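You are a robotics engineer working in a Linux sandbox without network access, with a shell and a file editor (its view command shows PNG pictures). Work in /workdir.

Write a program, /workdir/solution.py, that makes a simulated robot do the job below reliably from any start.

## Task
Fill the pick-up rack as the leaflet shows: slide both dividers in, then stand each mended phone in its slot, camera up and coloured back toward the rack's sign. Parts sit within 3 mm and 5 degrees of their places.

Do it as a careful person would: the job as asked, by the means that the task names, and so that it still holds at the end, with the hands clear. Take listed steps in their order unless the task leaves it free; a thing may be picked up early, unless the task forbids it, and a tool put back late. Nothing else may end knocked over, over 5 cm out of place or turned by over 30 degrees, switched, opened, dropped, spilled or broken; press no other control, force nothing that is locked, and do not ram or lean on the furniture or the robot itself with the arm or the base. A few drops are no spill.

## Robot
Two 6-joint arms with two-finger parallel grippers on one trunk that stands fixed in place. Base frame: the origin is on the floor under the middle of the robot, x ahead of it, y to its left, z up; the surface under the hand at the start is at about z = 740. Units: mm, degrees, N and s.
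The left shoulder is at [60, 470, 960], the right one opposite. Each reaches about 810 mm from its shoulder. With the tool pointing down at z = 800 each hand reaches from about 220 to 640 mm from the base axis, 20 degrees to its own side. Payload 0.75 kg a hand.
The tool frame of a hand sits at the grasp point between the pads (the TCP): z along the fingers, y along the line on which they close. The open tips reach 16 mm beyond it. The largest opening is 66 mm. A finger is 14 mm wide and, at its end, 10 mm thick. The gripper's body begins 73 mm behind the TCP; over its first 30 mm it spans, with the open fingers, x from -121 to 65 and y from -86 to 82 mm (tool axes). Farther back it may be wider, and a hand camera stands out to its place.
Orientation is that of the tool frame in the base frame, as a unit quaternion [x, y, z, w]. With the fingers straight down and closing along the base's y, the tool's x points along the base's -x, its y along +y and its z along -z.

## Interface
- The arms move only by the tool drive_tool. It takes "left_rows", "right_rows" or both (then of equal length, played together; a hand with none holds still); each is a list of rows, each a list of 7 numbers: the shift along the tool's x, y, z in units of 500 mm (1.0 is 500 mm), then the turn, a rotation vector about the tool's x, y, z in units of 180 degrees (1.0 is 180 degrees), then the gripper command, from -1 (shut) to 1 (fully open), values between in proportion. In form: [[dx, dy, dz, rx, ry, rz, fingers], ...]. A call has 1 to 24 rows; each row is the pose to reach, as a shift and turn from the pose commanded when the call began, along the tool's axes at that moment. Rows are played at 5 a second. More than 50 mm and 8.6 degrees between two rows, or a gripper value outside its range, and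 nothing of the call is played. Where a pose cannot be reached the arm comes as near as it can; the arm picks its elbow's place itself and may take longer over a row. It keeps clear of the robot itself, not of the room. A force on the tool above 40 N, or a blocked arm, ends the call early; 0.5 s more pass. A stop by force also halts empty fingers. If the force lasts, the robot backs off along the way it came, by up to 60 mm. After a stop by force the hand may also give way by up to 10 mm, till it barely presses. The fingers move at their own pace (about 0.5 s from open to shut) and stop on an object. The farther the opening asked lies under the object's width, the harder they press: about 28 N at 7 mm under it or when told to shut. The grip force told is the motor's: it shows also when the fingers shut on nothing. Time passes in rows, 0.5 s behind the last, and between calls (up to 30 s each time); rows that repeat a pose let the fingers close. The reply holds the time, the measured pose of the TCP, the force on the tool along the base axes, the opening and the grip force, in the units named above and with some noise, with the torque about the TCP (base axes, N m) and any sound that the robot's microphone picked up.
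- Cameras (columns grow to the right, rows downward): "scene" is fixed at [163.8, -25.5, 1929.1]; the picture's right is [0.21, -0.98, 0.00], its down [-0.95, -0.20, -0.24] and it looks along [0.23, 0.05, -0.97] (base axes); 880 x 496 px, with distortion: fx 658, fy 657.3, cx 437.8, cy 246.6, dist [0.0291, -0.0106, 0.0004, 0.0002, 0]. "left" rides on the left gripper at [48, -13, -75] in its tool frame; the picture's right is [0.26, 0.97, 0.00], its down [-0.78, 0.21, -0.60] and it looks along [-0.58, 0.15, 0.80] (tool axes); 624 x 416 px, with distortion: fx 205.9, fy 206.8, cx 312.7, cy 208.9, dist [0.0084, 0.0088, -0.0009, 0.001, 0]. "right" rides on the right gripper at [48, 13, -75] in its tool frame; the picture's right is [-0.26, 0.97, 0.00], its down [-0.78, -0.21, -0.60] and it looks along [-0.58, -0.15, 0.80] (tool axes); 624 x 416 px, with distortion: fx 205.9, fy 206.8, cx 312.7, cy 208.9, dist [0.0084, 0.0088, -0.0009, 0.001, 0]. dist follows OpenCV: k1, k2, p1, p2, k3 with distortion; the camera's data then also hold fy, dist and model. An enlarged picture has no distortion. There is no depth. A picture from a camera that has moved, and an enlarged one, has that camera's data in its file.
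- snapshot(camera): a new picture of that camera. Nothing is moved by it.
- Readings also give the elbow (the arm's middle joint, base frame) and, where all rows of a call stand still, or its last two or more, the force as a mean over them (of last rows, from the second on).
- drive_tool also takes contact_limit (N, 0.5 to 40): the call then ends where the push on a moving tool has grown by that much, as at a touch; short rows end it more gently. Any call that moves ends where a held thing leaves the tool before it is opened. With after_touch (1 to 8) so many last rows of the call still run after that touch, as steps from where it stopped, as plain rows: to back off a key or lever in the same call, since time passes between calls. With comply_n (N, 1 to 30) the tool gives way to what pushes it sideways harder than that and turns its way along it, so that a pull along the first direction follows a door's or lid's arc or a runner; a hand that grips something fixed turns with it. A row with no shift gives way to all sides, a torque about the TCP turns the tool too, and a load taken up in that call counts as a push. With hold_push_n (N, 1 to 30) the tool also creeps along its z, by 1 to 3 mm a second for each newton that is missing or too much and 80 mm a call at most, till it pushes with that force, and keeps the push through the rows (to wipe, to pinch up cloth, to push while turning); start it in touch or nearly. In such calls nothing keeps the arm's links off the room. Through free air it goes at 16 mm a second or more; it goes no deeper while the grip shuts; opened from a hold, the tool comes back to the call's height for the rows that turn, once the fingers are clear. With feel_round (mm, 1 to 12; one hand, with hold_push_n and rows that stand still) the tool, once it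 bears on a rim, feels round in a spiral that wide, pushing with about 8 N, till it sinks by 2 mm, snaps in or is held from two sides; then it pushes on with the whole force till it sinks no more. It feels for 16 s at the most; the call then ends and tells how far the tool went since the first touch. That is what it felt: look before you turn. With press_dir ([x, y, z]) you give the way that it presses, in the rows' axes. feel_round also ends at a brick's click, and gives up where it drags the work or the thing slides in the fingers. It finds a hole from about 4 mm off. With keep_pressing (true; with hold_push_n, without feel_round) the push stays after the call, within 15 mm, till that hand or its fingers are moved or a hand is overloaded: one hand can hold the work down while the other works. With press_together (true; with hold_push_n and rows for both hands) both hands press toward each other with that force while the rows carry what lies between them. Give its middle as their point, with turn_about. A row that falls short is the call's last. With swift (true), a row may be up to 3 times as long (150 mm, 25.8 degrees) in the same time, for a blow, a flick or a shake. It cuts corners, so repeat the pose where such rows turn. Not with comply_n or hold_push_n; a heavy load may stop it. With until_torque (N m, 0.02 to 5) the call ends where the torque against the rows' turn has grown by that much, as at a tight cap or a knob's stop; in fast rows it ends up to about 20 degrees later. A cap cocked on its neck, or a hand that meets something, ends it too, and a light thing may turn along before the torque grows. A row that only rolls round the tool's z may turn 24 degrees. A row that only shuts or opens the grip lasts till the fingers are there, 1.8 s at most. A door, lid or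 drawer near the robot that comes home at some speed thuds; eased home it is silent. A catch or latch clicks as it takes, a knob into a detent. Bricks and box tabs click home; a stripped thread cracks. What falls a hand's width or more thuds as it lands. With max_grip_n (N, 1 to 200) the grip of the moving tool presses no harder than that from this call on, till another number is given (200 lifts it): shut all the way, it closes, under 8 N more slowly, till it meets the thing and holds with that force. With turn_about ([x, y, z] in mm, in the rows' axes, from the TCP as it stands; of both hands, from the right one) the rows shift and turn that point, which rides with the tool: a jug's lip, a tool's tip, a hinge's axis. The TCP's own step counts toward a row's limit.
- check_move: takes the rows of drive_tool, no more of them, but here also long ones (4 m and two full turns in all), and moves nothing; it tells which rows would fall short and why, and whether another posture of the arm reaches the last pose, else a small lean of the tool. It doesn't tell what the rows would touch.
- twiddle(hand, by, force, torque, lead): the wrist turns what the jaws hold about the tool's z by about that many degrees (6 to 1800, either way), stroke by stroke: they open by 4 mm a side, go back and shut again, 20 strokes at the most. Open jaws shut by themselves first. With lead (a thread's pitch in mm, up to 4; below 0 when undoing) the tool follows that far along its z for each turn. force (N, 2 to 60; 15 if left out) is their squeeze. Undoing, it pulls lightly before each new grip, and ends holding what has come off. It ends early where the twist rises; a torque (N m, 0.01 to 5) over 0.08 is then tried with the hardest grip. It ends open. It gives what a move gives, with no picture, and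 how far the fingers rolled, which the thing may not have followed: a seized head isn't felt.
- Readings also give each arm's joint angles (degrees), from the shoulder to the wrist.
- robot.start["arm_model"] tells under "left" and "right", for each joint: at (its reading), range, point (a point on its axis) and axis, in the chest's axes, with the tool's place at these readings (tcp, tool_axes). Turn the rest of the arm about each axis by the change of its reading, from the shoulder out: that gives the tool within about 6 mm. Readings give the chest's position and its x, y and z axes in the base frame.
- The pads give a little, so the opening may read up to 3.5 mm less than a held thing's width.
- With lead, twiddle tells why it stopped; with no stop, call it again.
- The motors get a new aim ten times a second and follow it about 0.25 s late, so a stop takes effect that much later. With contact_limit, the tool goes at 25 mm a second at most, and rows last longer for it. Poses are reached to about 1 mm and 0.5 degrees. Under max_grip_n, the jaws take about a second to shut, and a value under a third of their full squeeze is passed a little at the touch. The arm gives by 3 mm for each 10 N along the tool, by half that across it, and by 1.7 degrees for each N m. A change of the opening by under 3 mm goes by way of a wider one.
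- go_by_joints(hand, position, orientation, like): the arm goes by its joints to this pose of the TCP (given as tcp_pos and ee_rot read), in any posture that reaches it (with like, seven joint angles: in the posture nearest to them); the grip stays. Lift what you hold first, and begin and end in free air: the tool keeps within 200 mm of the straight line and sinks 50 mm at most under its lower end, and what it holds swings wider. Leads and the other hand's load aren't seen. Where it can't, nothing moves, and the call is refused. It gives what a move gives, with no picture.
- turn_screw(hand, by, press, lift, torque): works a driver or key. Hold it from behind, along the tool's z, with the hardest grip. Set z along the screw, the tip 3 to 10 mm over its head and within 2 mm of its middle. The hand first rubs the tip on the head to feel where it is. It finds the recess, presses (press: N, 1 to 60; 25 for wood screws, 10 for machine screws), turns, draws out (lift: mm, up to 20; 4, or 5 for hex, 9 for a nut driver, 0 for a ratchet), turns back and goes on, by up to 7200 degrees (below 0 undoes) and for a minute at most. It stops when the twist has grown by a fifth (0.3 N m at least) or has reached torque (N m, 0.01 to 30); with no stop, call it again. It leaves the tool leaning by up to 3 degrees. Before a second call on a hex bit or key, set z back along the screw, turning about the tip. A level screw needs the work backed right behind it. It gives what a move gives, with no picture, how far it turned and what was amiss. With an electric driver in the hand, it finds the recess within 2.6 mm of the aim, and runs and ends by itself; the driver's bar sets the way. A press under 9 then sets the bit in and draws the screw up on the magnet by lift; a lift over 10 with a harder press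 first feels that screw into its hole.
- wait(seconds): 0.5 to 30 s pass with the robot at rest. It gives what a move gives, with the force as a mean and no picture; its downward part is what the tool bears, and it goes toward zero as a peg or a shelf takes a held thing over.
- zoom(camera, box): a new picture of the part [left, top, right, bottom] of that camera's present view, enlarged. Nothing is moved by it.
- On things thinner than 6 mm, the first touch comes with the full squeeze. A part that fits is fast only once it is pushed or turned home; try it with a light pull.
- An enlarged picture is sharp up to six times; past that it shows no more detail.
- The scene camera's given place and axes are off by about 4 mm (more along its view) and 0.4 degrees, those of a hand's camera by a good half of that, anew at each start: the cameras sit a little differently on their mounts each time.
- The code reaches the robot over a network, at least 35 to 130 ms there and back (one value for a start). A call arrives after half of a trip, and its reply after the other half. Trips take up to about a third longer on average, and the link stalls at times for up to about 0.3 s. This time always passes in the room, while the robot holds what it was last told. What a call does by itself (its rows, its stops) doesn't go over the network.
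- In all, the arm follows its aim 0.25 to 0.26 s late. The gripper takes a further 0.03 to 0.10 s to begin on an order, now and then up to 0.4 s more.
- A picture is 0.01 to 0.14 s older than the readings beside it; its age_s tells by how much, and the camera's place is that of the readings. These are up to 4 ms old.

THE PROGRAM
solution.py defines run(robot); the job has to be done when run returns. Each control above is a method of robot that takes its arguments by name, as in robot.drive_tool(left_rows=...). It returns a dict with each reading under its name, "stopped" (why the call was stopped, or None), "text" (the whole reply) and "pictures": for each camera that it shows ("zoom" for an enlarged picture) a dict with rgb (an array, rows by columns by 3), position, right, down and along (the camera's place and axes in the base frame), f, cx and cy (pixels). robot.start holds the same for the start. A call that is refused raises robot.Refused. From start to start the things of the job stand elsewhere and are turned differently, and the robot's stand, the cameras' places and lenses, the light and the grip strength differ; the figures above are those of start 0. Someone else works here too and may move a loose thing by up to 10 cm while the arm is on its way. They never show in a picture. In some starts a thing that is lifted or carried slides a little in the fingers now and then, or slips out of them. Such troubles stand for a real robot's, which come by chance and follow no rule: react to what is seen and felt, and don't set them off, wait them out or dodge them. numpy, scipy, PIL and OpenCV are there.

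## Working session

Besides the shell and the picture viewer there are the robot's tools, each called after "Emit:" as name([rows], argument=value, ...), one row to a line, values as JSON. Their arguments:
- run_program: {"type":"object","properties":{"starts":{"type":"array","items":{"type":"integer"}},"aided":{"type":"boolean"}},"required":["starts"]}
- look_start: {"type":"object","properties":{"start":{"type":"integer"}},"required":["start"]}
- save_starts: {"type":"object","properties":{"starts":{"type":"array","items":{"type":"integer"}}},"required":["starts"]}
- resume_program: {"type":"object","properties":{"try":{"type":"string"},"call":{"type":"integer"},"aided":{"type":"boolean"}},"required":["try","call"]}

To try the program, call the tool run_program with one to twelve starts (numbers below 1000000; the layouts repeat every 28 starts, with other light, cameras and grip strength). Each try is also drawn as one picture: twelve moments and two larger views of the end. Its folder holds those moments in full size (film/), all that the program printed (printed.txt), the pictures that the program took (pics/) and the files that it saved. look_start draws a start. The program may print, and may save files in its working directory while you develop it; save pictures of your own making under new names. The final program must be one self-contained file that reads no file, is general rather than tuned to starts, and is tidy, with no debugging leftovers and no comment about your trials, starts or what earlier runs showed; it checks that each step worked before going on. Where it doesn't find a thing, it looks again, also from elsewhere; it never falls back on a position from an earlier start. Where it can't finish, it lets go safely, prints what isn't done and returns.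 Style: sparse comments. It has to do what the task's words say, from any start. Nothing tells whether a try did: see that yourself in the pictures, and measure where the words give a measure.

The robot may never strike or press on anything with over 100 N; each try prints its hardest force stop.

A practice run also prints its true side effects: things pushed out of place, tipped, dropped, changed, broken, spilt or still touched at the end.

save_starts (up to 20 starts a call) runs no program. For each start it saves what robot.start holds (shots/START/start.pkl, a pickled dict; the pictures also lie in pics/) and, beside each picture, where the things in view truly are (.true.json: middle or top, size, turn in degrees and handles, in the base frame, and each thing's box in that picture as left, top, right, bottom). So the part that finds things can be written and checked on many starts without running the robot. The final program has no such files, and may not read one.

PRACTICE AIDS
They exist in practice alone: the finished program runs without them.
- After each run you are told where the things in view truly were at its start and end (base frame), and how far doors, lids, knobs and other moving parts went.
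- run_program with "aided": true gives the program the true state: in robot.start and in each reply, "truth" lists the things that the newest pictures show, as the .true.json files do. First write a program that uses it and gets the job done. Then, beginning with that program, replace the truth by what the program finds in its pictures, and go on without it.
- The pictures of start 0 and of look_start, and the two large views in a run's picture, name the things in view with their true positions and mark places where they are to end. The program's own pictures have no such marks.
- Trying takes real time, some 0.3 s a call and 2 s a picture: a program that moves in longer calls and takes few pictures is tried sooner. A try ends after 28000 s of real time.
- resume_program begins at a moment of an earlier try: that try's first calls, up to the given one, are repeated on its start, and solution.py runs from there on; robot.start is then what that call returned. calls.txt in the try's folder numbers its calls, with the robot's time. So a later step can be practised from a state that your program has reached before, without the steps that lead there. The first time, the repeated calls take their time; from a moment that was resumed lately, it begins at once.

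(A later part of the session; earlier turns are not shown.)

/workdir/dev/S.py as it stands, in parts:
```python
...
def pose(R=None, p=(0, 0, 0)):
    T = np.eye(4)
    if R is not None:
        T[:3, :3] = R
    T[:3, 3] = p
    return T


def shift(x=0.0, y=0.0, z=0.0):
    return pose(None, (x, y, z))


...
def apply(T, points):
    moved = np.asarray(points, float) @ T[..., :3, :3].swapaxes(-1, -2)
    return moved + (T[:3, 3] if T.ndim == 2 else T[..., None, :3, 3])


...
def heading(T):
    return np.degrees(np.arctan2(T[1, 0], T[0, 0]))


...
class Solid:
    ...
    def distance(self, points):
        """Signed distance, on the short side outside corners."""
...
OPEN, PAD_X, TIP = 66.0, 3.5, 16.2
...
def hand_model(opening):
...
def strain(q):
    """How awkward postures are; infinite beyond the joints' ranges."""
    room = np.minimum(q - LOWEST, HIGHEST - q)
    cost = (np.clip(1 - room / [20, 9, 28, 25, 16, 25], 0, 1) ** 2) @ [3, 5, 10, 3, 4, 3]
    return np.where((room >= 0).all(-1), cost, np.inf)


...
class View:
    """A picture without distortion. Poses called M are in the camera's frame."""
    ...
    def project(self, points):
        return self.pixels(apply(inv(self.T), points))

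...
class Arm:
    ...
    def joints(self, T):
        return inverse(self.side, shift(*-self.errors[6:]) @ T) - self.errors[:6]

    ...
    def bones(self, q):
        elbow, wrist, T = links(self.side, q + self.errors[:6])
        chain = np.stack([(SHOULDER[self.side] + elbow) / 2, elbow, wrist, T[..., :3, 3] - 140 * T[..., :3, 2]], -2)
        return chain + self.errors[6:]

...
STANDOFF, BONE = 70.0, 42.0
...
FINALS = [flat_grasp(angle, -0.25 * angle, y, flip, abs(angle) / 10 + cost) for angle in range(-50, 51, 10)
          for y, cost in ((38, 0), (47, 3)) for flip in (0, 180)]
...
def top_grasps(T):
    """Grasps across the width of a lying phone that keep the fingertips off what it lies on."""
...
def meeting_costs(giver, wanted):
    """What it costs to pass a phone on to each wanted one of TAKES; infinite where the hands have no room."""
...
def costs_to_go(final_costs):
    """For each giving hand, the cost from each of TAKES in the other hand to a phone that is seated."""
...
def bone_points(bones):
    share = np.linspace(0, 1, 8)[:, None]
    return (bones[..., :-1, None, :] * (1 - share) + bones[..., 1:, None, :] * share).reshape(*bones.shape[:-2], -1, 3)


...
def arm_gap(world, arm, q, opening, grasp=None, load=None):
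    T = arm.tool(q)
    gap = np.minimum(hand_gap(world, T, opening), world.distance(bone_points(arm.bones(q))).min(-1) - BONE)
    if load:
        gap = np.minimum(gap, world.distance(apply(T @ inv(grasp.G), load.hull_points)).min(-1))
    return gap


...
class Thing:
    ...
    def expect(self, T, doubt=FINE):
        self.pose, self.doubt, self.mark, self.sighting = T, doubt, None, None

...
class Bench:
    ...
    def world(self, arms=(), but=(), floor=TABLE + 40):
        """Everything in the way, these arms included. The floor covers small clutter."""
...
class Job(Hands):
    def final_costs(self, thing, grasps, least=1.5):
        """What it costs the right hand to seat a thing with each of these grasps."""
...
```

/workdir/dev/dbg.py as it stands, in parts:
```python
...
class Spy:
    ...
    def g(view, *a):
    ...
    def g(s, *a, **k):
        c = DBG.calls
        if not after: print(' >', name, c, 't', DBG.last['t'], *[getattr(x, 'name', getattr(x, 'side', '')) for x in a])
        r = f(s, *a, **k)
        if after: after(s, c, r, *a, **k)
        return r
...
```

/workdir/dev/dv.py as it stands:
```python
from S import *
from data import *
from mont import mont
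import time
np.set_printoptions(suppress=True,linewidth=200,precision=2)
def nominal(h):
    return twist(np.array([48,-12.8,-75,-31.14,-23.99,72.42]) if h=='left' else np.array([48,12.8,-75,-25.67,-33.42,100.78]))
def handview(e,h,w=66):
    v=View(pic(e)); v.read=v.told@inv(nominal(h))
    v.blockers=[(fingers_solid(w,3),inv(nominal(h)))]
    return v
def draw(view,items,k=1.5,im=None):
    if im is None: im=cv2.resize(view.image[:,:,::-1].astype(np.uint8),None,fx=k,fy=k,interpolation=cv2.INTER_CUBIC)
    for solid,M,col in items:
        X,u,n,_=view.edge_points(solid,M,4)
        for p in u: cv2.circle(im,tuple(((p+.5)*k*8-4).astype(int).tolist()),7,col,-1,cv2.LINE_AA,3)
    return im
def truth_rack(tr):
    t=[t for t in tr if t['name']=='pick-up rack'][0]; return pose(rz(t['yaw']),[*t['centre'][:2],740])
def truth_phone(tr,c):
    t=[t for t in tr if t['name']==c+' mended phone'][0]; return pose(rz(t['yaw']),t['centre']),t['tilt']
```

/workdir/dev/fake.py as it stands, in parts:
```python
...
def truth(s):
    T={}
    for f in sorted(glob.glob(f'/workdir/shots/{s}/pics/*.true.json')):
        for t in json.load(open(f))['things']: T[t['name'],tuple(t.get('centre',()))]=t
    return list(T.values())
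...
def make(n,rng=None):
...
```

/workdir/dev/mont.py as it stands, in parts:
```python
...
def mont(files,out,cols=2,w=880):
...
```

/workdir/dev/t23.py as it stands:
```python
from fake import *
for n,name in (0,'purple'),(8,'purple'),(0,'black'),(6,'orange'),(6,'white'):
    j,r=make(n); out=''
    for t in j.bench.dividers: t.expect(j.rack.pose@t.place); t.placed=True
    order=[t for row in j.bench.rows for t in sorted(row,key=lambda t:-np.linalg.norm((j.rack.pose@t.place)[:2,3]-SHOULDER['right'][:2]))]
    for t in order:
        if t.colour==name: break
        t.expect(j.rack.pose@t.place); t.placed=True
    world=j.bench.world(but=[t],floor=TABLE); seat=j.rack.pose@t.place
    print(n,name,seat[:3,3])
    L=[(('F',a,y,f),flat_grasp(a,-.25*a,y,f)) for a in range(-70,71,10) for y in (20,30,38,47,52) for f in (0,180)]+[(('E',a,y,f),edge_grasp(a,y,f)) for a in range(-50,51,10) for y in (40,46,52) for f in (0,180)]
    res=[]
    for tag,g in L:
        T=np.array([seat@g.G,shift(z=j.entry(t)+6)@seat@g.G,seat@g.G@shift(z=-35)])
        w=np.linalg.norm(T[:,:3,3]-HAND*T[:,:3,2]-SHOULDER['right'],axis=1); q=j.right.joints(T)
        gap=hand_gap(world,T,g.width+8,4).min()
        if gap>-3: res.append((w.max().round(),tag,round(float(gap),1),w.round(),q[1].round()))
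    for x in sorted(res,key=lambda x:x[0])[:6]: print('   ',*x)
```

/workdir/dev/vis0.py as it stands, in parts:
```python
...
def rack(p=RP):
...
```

```bash
cd /workdir/dev; cat > t26.py <<'E'
from fake import *
for n,name in (0,'purple'),(13,'purple'),(2,'green'),(11,'blue'),(11,'green'),(6,'green'):
    j,r=make(n)
    order=[t for g in [j.bench.dividers]+j.bench.rows for t in sorted(g,key=j.reach,reverse=True)]
    for t in order:
        if t.colour==name: break
        t.expect(j.rack.pose@t.place); t.seat=t.place
    c=j.final_costs(t,FINALS); print(n,name,t.pose[:3,3],heading(t.pose),'finals',np.isfinite(c).sum(),c.min())
    gs=top_grasps(t.pose); T=t.pose@np.array([g.G for g in gs]); world=j.bench.world(but=[t],floor=710)
    for a in j.arms:
        q=a.joints(np.array([T,T@shift(z=-STANDOFF)])); s=strain(q).max(0)+[g.cost for g in gs]; print('  ',a.side,np.isfinite(s).sum())
        for k in np.argsort(s)[:3]:
            if s[k]<np.inf:
                tg=costs_to_go(c)[a.side]; m=meeting_costs(gs[k],np.isfinite(tg))+tg
                print('     ',round(s[k],1),apply(gs[k].G,[PAD_X,0,TIP]),gs[k].G[:3,2],q[0,k].round(),arm_gap(world,a,q[:,k],66),m.min())
E
python3 t26.py; sed -i "s/^from fake import \*/from fake import */; s/t.placed=True/t.seat=t.place/g; s/j.entry(t)/entry(t)/" t23.py; python3 t23.py | head -7
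```

```text
0 purple [591.   7. 755.] -88.0 finals 0 inf
   left 4
      19.4 [  0.27 -38.7   -3.92] [ 0.05  0.64 -0.76] [-53.  66.  46.  42.  48. 101.] [15.13 39.38] inf
      19.9 [  0.27 -38.7   -3.92] [ 0.05  0.64 -0.76] [-52.  67.  44.  41.  48. -78.] [ 9.88 37.07] inf
      21.0 [  0.24 -38.19  -3.42] [ 0.05  0.74 -0.67] [-54.  66.  50.  56.  46. -92.] [18.22 43.83] inf
   right 4
      20.0 [ -0.27 -38.7   -3.92] [-0.05  0.64 -0.76] [  53.   67.   45.  -40.   46. -105.] [13.46 34.25] inf
      20.7 [ -0.27 -38.7   -3.92] [-0.05  0.64 -0.76] [ 52.  67.  43. -39.  47.  73.] [ 8.12 32.24] inf
      21.1 [ -0.24 -38.19  -3.42] [-0.05  0.74 -0.67] [ 54.  66.  51. -56.  42. -90.] [10.68 39.24] inf
13 purple [ 627. -153.  751.] -99.0 finals 33 0.0
   left 0
   right 109
      2.4 [  0.   -12.73  -3.5 ] [ 0.    0.34 -0.94] [  36.   61.   52.  -24.   51. -122.] [-12.67   0.35] 28.20262336730957
      2.6 [  0.   -12.73  -3.5 ] [ 0.    0.34 -0.94] [ 36.  61.  50. -23.  52.  56.] [-13.65  -0.64] 28.20262336730957
      2.7 [ 0.    1.83 -5.03] [ 0.    0.34 -0.94] [  35.   64.   46.  -22.   53. -125.] [-13.25   1.15] 28.20262336730957
2 green [597. -68. 755.] 52.99999999999999 finals 43 0.0
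   left 1
      25.9 [-0.16 39.39 -2.34] [-0.05 -0.74 -0.67] [-47.  68.  40.   6.  34. 165.] [13.57 53.19] 27.275009155273438
   right 0
11 blue [631.  30. 755.] 75.0 finals 44 0.0
   left 36
      11.4 [ 0.   22.73 -6.29] [ 0.   -0.64 -0.77] [-44.  65.  48.  33.  35. 129.] [-7.58 37.41] 26.5
      11.5 [ 0.    7.58 -5.78] [ 0.   -0.74 -0.67] [-44.  66.  50.  50.  28. 114.] [-4.94  8.44] 26.5
      11.8 [-0.27 10.7  -3.92] [-0.05 -0.64 -0.76] [-42.  67.  45.  27.  33. 133.] [-2.69 37.4 ] 26.5
   right 0
11 green [ 594. -146.  755.] -104.0 finals 45 0.0
   left 0
   right 177
      1.7 [ 0.    2.84 -7.79] [ 0.    0.34 -0.94] [  37.   62.   48.  -18.   59. -122.] [11.83 52.04] 26.942377935862332
      2.2 [  0.   -11.16  -7.79] [ 0.    0.34 -0.94] [  38.   59.   53.  -19.   56. -120.] [11.83 52.04] 26.942377935862332
      2.3 [ 0.    2.84 -7.79] [ 0.    0.34 -0.94] [ 36.  63.  46. -18.  60.  57.] [12.49 52.04] 26.942377935862332
6 green [ 551. -135.  755.] -104.0 finals 27 0.0
   left 0
   right 231
      0.3 [ 0.    1.52 -8.63] [ 0.    0.17 -0.98] [  37.   59.   52.   -9.   63. -125.] [14.9  55.36] 28.20262336730957
      0.4 [ 0.    1.52 -8.63] [ 0.    0.17 -0.98] [37. 60. 49. -9. 65. 54.] [14.9  55.36] 18.85203847844476
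      1.2 [ 0.    2.84 -7.79] [ 0.    0.34 -0.94] [  40.   55.   62.  -20.   53. -115.] [11.83 52.04] 28.20262336730957
0 purple [ 625.87 -140.1   810.5 ]
    591.0 ('E', -30, 52, 0) -1.8 [579. 591. 572.] [  37.   52.   37.  -22.   70. -133.]
    593.0 ('F', 40, 52, 180) 0.0 [583. 593. 577.] [ 19.  54.  35.  37.  75. -69.]
    608.0 ('F', 30, 47, 0) 0.1 [597. 608. 594.] [ 21.  65.  11.  26.  89. 121.]
    610.0 ('F', 30, 52, 0) 0.1 [597. 610. 595.] [ 21.  64.  11.  26.  89. 121.]
    612.0 ('F', 30, 47, 180) 3.2 [600. 612. 597.] [ 22.  65.  11.  26.  89. -58.]
    613.0 ('F', 30, 52, 180) 6.6 [601. 613. 598.] [ 22.  64.  11.  26.  89. -58.]
```

```bash
cd /workdir/dev; cat > t27.py <<'E'
from fake import *
ims=[]
for n in map(int,sys.argv[1:]) if 0 else (13,11,6,2):
    j,r=make(n); v=View(r.start['pictures']['scene']); im=np.ascontiguousarray(cv2.resize(r.start['pictures']['scene']['rgb'][:,:,::-1],None,fx=2,fy=2))
    for F in j.bench.fixtures:
        cv2.polylines(im,[cv2.convexHull((v.project(F)*2).astype(np.int32))],True,(0,0,255),1)
        cv2.polylines(im,[cv2.convexHull((v.project(F[F[:,2]<741])*2).astype(np.int32))],True,(255,0,0),1)
        print(n,F[:,0].min(),F[F[:,2]<741][:,1].min(),F[F[:,2]<741][:,1].max())
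    print([(t['name'],t.get('centre'),t.get('size'),t.get('yaw'),t.get('tilt')) for t in truth(n) if 'leaflet' in t['name'] or 'purple' in t['name']][:3])
    c=(v.project(np.array([600.,0,750]))*2).astype(int); x0=np.clip(c[0]-480,0,800); y0=np.clip(c[1]-330,0,390); ims.append(im[y0:y0+600,x0:x0+960])
mont(ims,'/workdir/pics/m.png',2,800)
E
python3 t27.py
```

```text
13 717.5 -345.0 105.0
[('purple mended phone', [627.0, -153.0, 751.0], [59.0, 125.0, 8.0], -99.0, 6)]
11 732.5 -235.0 230.0
[('purple mended phone', [576.0, -234.0, 755.0], [59.0, 125.0, 8.0], -100.0, 0)]
6 730.0 -365.0 80.0
6 730.0 417.5 637.5
[('purple mended phone', [373.0, -462.0, 744.0], [59.0, 125.0, 8.0], 100.0, 0)]
2 675.0 -387.5 55.0
2 710.0 460.0 637.5
[('purple mended phone', [631.0, -375.0, 744.0], [59.0, 125.0, 8.0], 14.0, 0)]
```

View /workdir/pics/m.png

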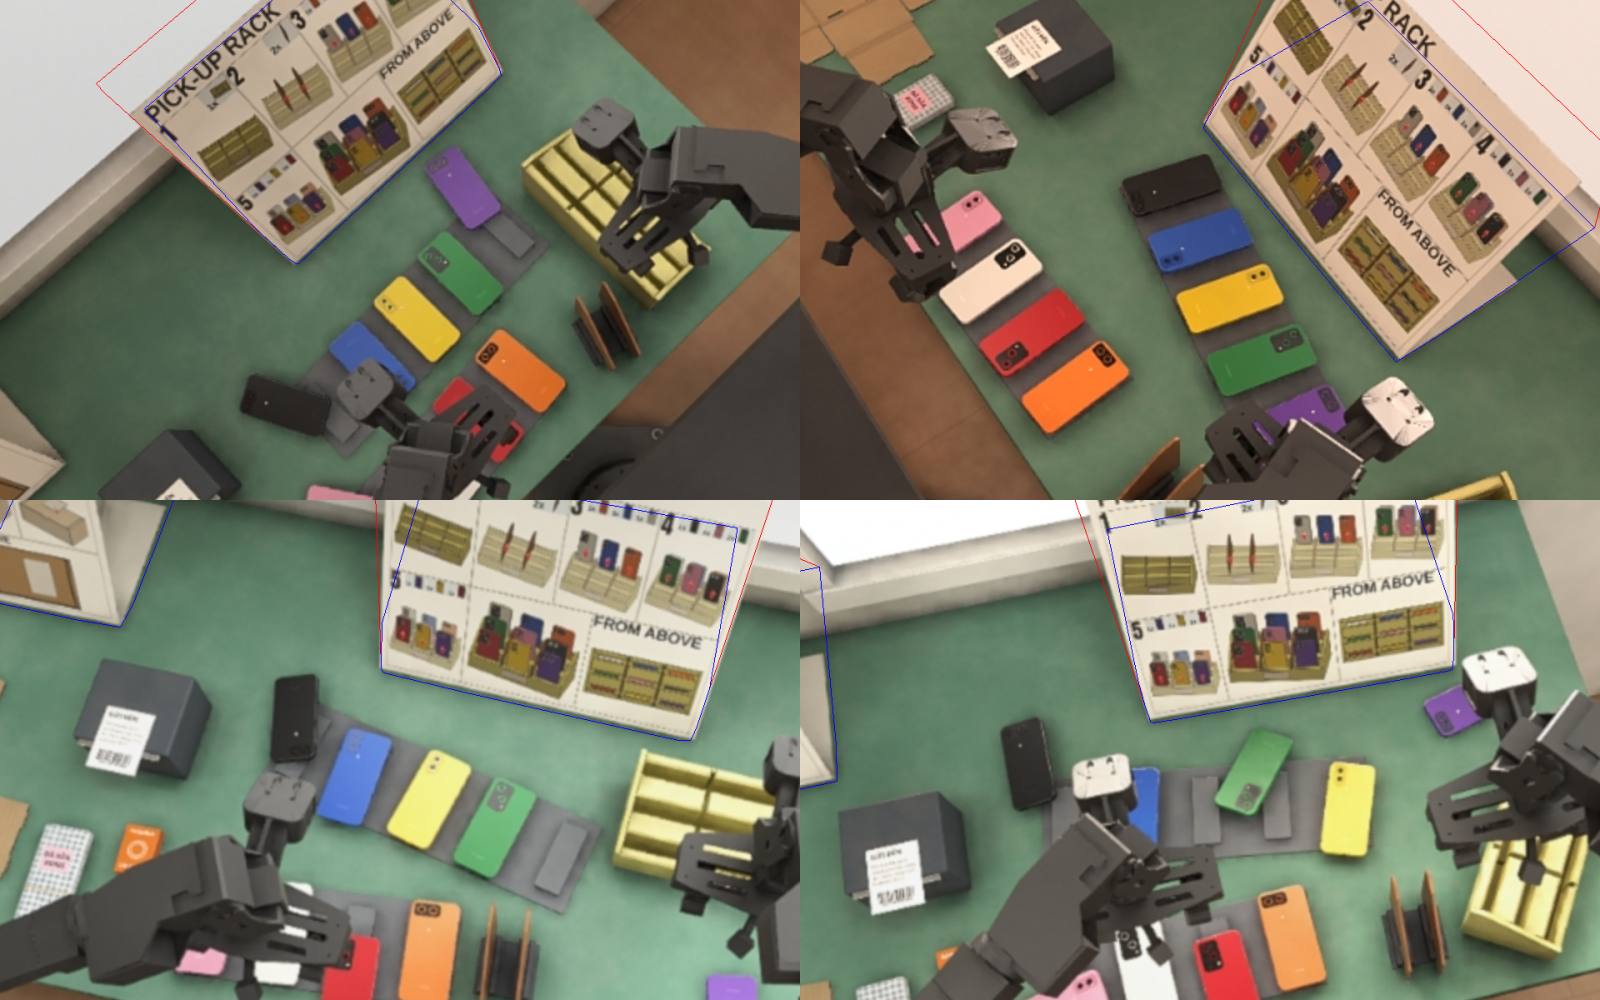

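```bash
cd /workdir/dev; cat > t28.py <<'E'
from fake import *
n,name=13,'purple'
j,r=make(n)
order=[t for g in [j.bench.dividers]+j.bench.rows for t in sorted(g,key=j.reach,reverse=True)]
t=[t for t in order if t.colour==name][0]
def show():
    gs=top_grasps(t.pose); T=t.pose@np.array([g.G for g in gs]); world=j.bench.world(but=[t],floor=710); a=j.right
    q=a.joints(np.array([T,T@shift(z=-STANDOFF)])); s=strain(q).max(0); ok=np.flatnonzero(np.isfinite(s))
    gap=np.array([arm_gap(world,a,q[:,k],66).min() for k in ok])
    for i in np.argsort(-gap)[:4]:
        k=ok[i]; H=hand_model(66); P=np.vstack([H.fingers,H.body]); d=world.distance(apply(T[k],P)); b=world.distance(bone_points(a.bones(q[:,k])))-BONE
        print(gap[i],apply(gs[k].G,[PAD_X,0,TIP]),T[k][:3,2],q[0,k].round(),'hand',d.min(),P[d.argmin()],apply(T[k],P[d.argmin()]),'bones',b.min(),b[0].argmin())
show()
for o in order:
    if o is t: break
    o.expect(j.rack.pose@o.place); o.seat=o.place
print(); show()
E
python3 t28.py
```

```text
-2.1292725 [-0.32 44.64 -4.57] [ 0.59 -0.03 -0.81] [ 33.  66.  44. -30.  44.  60.] hand 7.9526978 [  22.  -82. -100.] [ 575.95 -233.87  828.35] bones 20.468765 23
-5.2107544 [-0.37 45.04 -5.25] [ 0.59 -0.03 -0.81] [  33.   65.   46.  -31.   43. -118.] hand 2.7892456 [ -24.29   70.29 -100.  ] [ 570.79 -220.84  823.08] bones 21.570618 23
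-5.340332 [-0.39 30.05 -5.63] [ 0.44 -0.   -0.9 ] [  32.   67.   38.  -17.   53. -130.] hand 2.659668 [ -24.29   70.29 -100.  ] [ 570.66 -221.71  835.69] bones 19.488663 23
-6.0614624 [-0.29 15.49 -4.1 ] [ 0.44 -0.   -0.9 ] [ 33.  65.  43. -18.  51.  51.] hand 1.9385376 [  22.  -82. -100.] [ 562.65 -232.6   838.94] bones 20.523682 23

-6.3129272 [ 0.   16.39 -6.56] [ 0.43 -0.07 -0.9 ] [  34.   67.   39.  -21.   56. -128.] hand 1.6870728 [-22.  82. -73.] [ 569.69 -226.94  815.19] bones 11.254272 13
-6.7384644 [ 0.35 30.87 -4.96] [ 0.57 -0.15 -0.81] [  36.   68.   41.  -35.   52. -118.] hand 1.2615356 [ -22.   82. -100.] [ 557.54 -218.96  833.79] bones 11.928894 12
-8.255676 [ 0.    1.83 -5.03] [ 0.43 -0.07 -0.9 ] [ 35.  65.  43. -22.  55.  54.] hand -0.25567627 [ 22. -82. -73.] [ 561.44 -225.64  818.25] bones 17.20819 13
-8.339645 [-0.29 15.49 -4.1 ] [ 0.44 -0.   -0.9 ] [ 33.  65.  43. -18.  51.  51.] hand 1.9385376 [  22.  -82. -100.] [ 562.65 -232.6   838.94] bones 13.064606 14
```

```bash
cd /workdir/dev; ls; cat mk.sh; wc -l p[0-9]_*.py dbg.py; cat p1_geom.py p2_things.py p3_arm.py
```

```text
S.py
an2.py
an2b.py
an3.py
ba0.py
ba1.py
cal1.py
cal2.py
cal4.pkl
cal5.pkl
data.py
dbg.py
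dv.py
e1.py
e2.py
e3.py
fake.py
lib0.py
mk.sh
mont.py
old
p1_geom.py
p2_things.py
p3_arm.py
p4_vision.py
p5_scene.py
p6_control.py
p7_plan.py
p8_bench.py
p9_job.py
ph5.pkl
replay.py
rp.pkl
t1.py
t10.py
t11.py
t12.py
t13.py
t14.py
t15.py
t16.py
t17.py
t18.py
t19.py
t2.py
t20.py
t21.py
t22.py
t23.py
t24.py
t25.py
t26.py
t27.py
t28.py
t3.py
t4.py
t5.py
t6.py
t7.py
t8.py
t9.py
top.py
views4.pkl
vis0.py
x1.py
x2.py
x3.py
x4.py
x5.py
cd /workdir/dev; cat p[0-9]_*.py > S.py
if [ -n "$1" ]; then cat S.py dbg.py $( [ "$1" != job ] && echo $1 ) > ../solution.py; fi
  152 p1_geom.py
   50 p2_things.py
   75 p3_arm.py
  285 p4_vision.py
   92 p5_scene.py
  263 p6_control.py
  180 p7_plan.py
  214 p8_bench.py
  472 p9_job.py
  105 dbg.py
 1888 total
from collections import namedtuple
from functools import cached_property, lru_cache
from itertools import product
from types import SimpleNamespace

import cv2
import numpy as np
from scipy.fft import irfft2, next_fast_len, rfft2
from scipy.ndimage import gaussian_filter1d, maximum_filter1d
from scipy.sparse.csgraph import dijkstra
from scipy.spatial import ConvexHull
from scipy.spatial.transform import Rotation

# ---------------------------------------------------------------- poses


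def rot(vector):
    return cv2.Rodrigues(np.radians(np.asarray(vector, float)))[0]


def rx(angle):
    return rot([angle, 0, 0])


def ry(angle):
    return rot([0, angle, 0])


def rz(angle):
    return rot([0, 0, angle])


def rotvec(R):
    return np.degrees(Rotation.from_matrix(R[..., :3, :3]).as_rotvec())


def pose(R=None, p=(0, 0, 0)):
    T = np.eye(4)
    if R is not None:
        T[:3, :3] = R
    T[:3, 3] = p
    return T


def shift(x=0.0, y=0.0, z=0.0):
    return pose(None, (x, y, z))


def inv(T):
    return np.linalg.inv(T)


def apply(T, points):
    moved = np.asarray(points, float) @ T[..., :3, :3].swapaxes(-1, -2)
    return moved + (T[:3, 3] if T.ndim == 2 else T[..., None, :3, 3])


def twist(d):
    return pose(rot(d[3:]), d[:3])


def untwist(T):
    return np.concatenate([T[..., :3, 3], rotvec(T)], -1)


def apart(A, B):
    return np.linalg.norm(A[:3, 3] - B[:3, 3]), np.linalg.norm(rotvec(A[:3, :3].T @ B[:3, :3]))


def between(A, B, share):
    turn = rot(share * rotvec(A[:3, :3].T @ B[:3, :3]))
    return pose(A[:3, :3] @ turn, A[:3, 3] + share * (B[:3, 3] - A[:3, 3]))


def heading(T):
    return np.degrees(np.arctan2(T[1, 0], T[0, 0]))


def unit(v):
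    return v / (np.linalg.norm(v, axis=-1, keepdims=True) + 1e-12)


def wrap(angle):
    return (angle + 180) % 360 - 180


# ---------------------------------------------------------------- solids


def box(x0, x1, y0, y1, z0, z1):
    return np.array([(x, y, z) for x in (x0, x1) for y in (y0, y1) for z in (z0, z1)], float)


def prism(outline, x0, x1):
    return np.array([(x, y, z) for x in (x0, x1) for y, z in outline], float)


def lattice(corners, spacing):
    """Points all through a box-like piece."""
    points = corners.reshape(2, 2, 2, 3)
    for axis, step in enumerate(np.broadcast_to(spacing, 3)):
        a, b = np.split(points, 2, axis)
        count = int(np.linalg.norm(b - a, axis=-1).max() / step) + 2
        points = np.concatenate([a + share * (b - a) for share in np.linspace(0, 1, count)], axis)
    return points.reshape(-1, 3)


class Solid:
    """A union of convex pieces, each given by its corners."""

    def __init__(self, corners):
        self.corners = list(corners)
        self.points = np.vstack(corners)
        self.hulls = [ConvexHull(piece) for piece in corners]
        self.pieces = [h.equations[np.unique(h.equations.round(4) + 0.0, axis=0, return_index=True)[1]]
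                       for h in self.hulls]
        self.planes = np.vstack(self.pieces)
        self.first = np.cumsum([0] + [len(p) for p in self.pieces])

    @cached_property
    def edges(self):
        """For each edge its ends, the normals of its two faces and the middle of its piece."""
        return np.array([np.vstack([h.points[np.delete(ends, k)], h.equations[[i, j], :3], h.points.mean(0)])
                         for h in self.hulls for i, ends in enumerate(h.simplices)
                         for k, j in enumerate(h.neighbors[i])
                         if j > i and h.equations[i, :3] @ h.equations[j, :3] < 0.99])

    def cast(self, origin, rays):
        """Distance factor and plane number of the first hit of each ray (inf and -1 for none)."""
        rays = np.ascontiguousarray(rays.T, np.float32)
        best = np.full(rays.shape[1], np.inf, np.float32)
        face = np.full(rays.shape[1], -1)
        for planes, first in zip(self.pieces, self.first):
            height = (planes[:, :3] @ origin + planes[:, 3]).astype(np.float32)
            front = np.flatnonzero(height > 0)
            if not len(front):
                continue
            rate = (-planes[:, :3].T / np.where(abs(height) < 1e-6, -1e-6, height)).T.astype(np.float32) @ rays
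            enter = rate[front].min(0)
            hit = np.flatnonzero((enter > np.maximum(rate[height <= 0].max(0), 1e-9)) & (enter > 1 / best))
            best[hit] = 1 / enter[hit]
            face[hit] = first + front[rate[front][:, hit].argmin(0)]
        return best, face

    def distance(self, points):
        """Signed distance, on the short side outside corners."""
        flat = np.ascontiguousarray(points.reshape(-1, 3).T, np.float32)
        nearest = np.full(flat.shape[1], np.inf, np.float32)
        for planes in self.pieces:
            planes = planes.astype(np.float32)
            np.minimum(nearest, (planes[:, :3] @ flat + planes[:, 3:]).max(0), out=nearest)
        return nearest.reshape(points.shape[:-1])


# ---------------------------------------------------------------- the things

TABLE = 740.0
LEAFLET = (("white", "blue", "orange"), ("green", "pink", "black"), ("red", "yellow", "purple"))
COLOURS = {
    "white": (227, 222, 210), "blue": (66, 108, 198), "orange": (250, 148, 72),
    "green": (72, 150, 90), "pink": (220, 150, 175), "black": (56, 55, 54),
    "red": (202, 55, 61), "yellow": (246, 224, 76), "purple": (118, 74, 168),
    "divider": (128, 84, 52), "finger": (30, 30, 30), "rack": (190, 186, 118), "table": (95, 130, 104),
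    "printer": (64, 71, 72),
}
SLOT_X, SLOT_Y, GROOVE_X = (-83.4, 0.0, 83.4), (40.0, 0.0, -40.0), 41.7
STEPS, SLOT_FLOORS, GROOVE_FLOOR = (93.0, 82.2, 64.3, 46.3), (44.0, 26.0, 8.0), 8.0


def rack_solid():
    """Origin on the table under its middle; y points from the sign to the back."""
    foot, wide = 3.5, 58.3
    end = [(-wide, foot), (-wide, 50.1), (40.1, 97), (wide, 97), (wide, foot)]
    pieces = [prism(end, -129, -122.7), prism(end, 122.7, 129), box(-128, 128, -57, 57, foot, 8),
              box(-128, 128, -wide + 0.01, -54.9, foot, STEPS[3] - 2.7),
              box(-128, 128, 54.9, wide - 0.01, foot, STEPS[0] - 2.7)]
    for a, b in (-122.7, -44), (-39.4, 39.4), (44, 122.7):
        for (c, d), top in zip(((46.1, wide), (6.1, 33.9), (-33.9, -6.1), (-wide, -46.1)), STEPS):
            pieces.append(np.vstack([box(a, b, c, d, foot, top - 2.7),
                                     box(a + 1.25, b - 1.25, c + 2.25, d - 2.25, top - 1, top)]))
    return Solid(pieces)


def phone_solid(wide=29.4, long=62.5, thick=3.9, radius=8.8):
    """Origin in its middle; y points to the camera end, z out of the coloured back."""
    arc = np.radians(np.linspace(0, 90, 5))
    return Solid([np.array([(sx * (wide + radius * (np.cos(a) - 1)), sy * (long + radius * (np.sin(a) - 1)), z)
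                            for a in arc for sx in (-1, 1) for sy in (-1, 1) for z in (-thick, thick)])])


def divider_solid(low=56.6, knee=24.0, long=52.5, high=104.0):
    """Origin in the middle of its foot; y points to the high end."""
    return Solid([prism([(-long, 0), (-long, low), (knee, high), (long, high), (long, 0)], -1.5, 1.5)])


def fingers_solid(opening, grow=0.0, tip=(-1.5, 8.45, 0, 2, 16.2), root=(-22.3, 20.9, 5.45, 27.9, -45)):
    levels = [tip[:4] + (tip[4] + grow,), root, root[:4] + (-70,)]
    return Solid([np.array([(x, side * (opening / 2 + y), z) for x0, x1, y0, y1, z in levels
                            for x in (x0 - grow, x1 + grow) for y in (y0 - grow, y1 + grow)]) for side in (-1, 1)])


RACK, PHONE, DIVIDER = rack_solid(), phone_solid(), divider_solid()


# ---------------------------------------------------------------- arm geometry

SIDES = ("left", "right")
SHOULDER = {"left": np.array([60.0, 470, 960]), "right": np.array([60.0, -470, 960])}
UPPER, FORE, HAND, BEND = 305.94, 300.0, 199.7, 11.31


def turns(axis, angles):
    a = np.radians(angles)
    i, j = (axis + 1) % 3, (axis + 2) % 3
    R = np.zeros(np.shape(a) + (3, 3))
    R[..., axis, axis] = 1
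    R[..., i, i] = R[..., j, j] = np.cos(a)
    R[..., j, i], R[..., i, j] = np.sin(a), -np.sin(a)
    return R


def links(side, q):
    """Elbow, wrist and tool pose for rows of six joint angles."""
    base = turns(2, q[..., 0])
    elbow = SHOULDER[side] + UPPER * (base @ turns(1, q[..., 1] + BEND))[..., 2]
    fore = base @ turns(1, q[..., 1] + q[..., 2])
    wrist = elbow + FORE * fore[..., 2]
    T = np.zeros(q.shape[:-1] + (4, 4))
    T[..., :3, :3] = fore @ turns(2, q[..., 3]) @ turns(1, q[..., 4]) @ turns(2, q[..., 5])
    T[..., :3, 3] = wrist + HAND * T[..., :3, 2]
    T[..., 3, 3] = 1
    return elbow, wrist, T


def forward(side, q):
    return links(side, q)[2]


def inverse(side, T):
    """Joint angles with the wrist bent forward; out of reach, the elbow comes out straight."""
    w = T[..., :3, 3] - HAND * T[..., :3, 2] - SHOULDER[side]
    d = np.linalg.norm(w, axis=-1)
    elbow = np.arccos(np.clip((d * d - UPPER ** 2 - FORE ** 2) / (2 * UPPER * FORE), -1, 1))
    lean = np.arccos(w[..., 2] / d) - np.arctan2(FORE * np.sin(elbow), UPPER + FORE * np.cos(elbow))
    swing = np.arctan2(w[..., 1], w[..., 0])
    fore = turns(2, np.degrees(swing)) @ turns(1, np.degrees(lean + elbow))
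    M = fore.swapaxes(-1, -2) @ T[..., :3, :3]
    q = [swing, lean, elbow, np.arctan2(M[..., 1, 2], M[..., 0, 2]), np.arccos(np.clip(M[..., 2, 2], -1, 1)),
         np.arctan2(M[..., 2, 1], -M[..., 2, 0])]
    return np.degrees(np.stack(q, -1)) + [0, -BEND, BEND, 0, 0, 0]


LOWEST, HIGHEST = np.array([-120, -95, 22, -168, 14, -169]), np.array([120, 68, 165, 168, 121, 169])
OPEN, PAD_X, TIP = 66.0, 3.5, 16.2
RAILS = [np.array([(x, y, z) for y, xs in ((0, (-38, 33)), (end, (-22, 22))) for x in xs for z in (-100, -73)])
         for end in (-82, 82)]
BODY = [box(33, 66, -29, 29, -97, -69), box(-41, 33, -24, 24, -130, -83), box(-120, -41, -32, 32, -140, -90),
        box(-38, 38, -42, 42, -165, -130)]
Hand = namedtuple("Hand", "solid fingers body")


@lru_cache(None)
def hand_model(opening):
    levels = (PAD_X - 6, PAD_X + 6, 3.5, TIP), (-27, 27, 28, -46), (-24, 24, 29, -73)
    tips, roots = ([np.array([(level[i], side * (opening / 2 + k * level[2]), level[3])
                              for i in (0, 1) for k in (0, 1) for level in pair]) for side in (-1, 1)]
                   for pair in (levels[:2], levels[1:]))
    body = [lattice(piece, 30) for piece in roots + BODY] + [lattice(piece, (12, 40, 30)) for piece in RAILS]
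    return Hand(Solid(tips + roots + RAILS + BODY), np.vstack([lattice(piece, (20, 30, 9)) for piece in tips]),
                np.vstack(body))


def strain(q):
    """How awkward postures are; infinite beyond the joints' ranges."""
    room = np.minimum(q - LOWEST, HIGHEST - q)
    cost = (np.clip(1 - room / [20, 9, 28, 25, 16, 25], 0, 1) ** 2) @ [3, 5, 10, 3, 4, 3]
    return np.where((room >= 0).all(-1), cost, np.inf)
```

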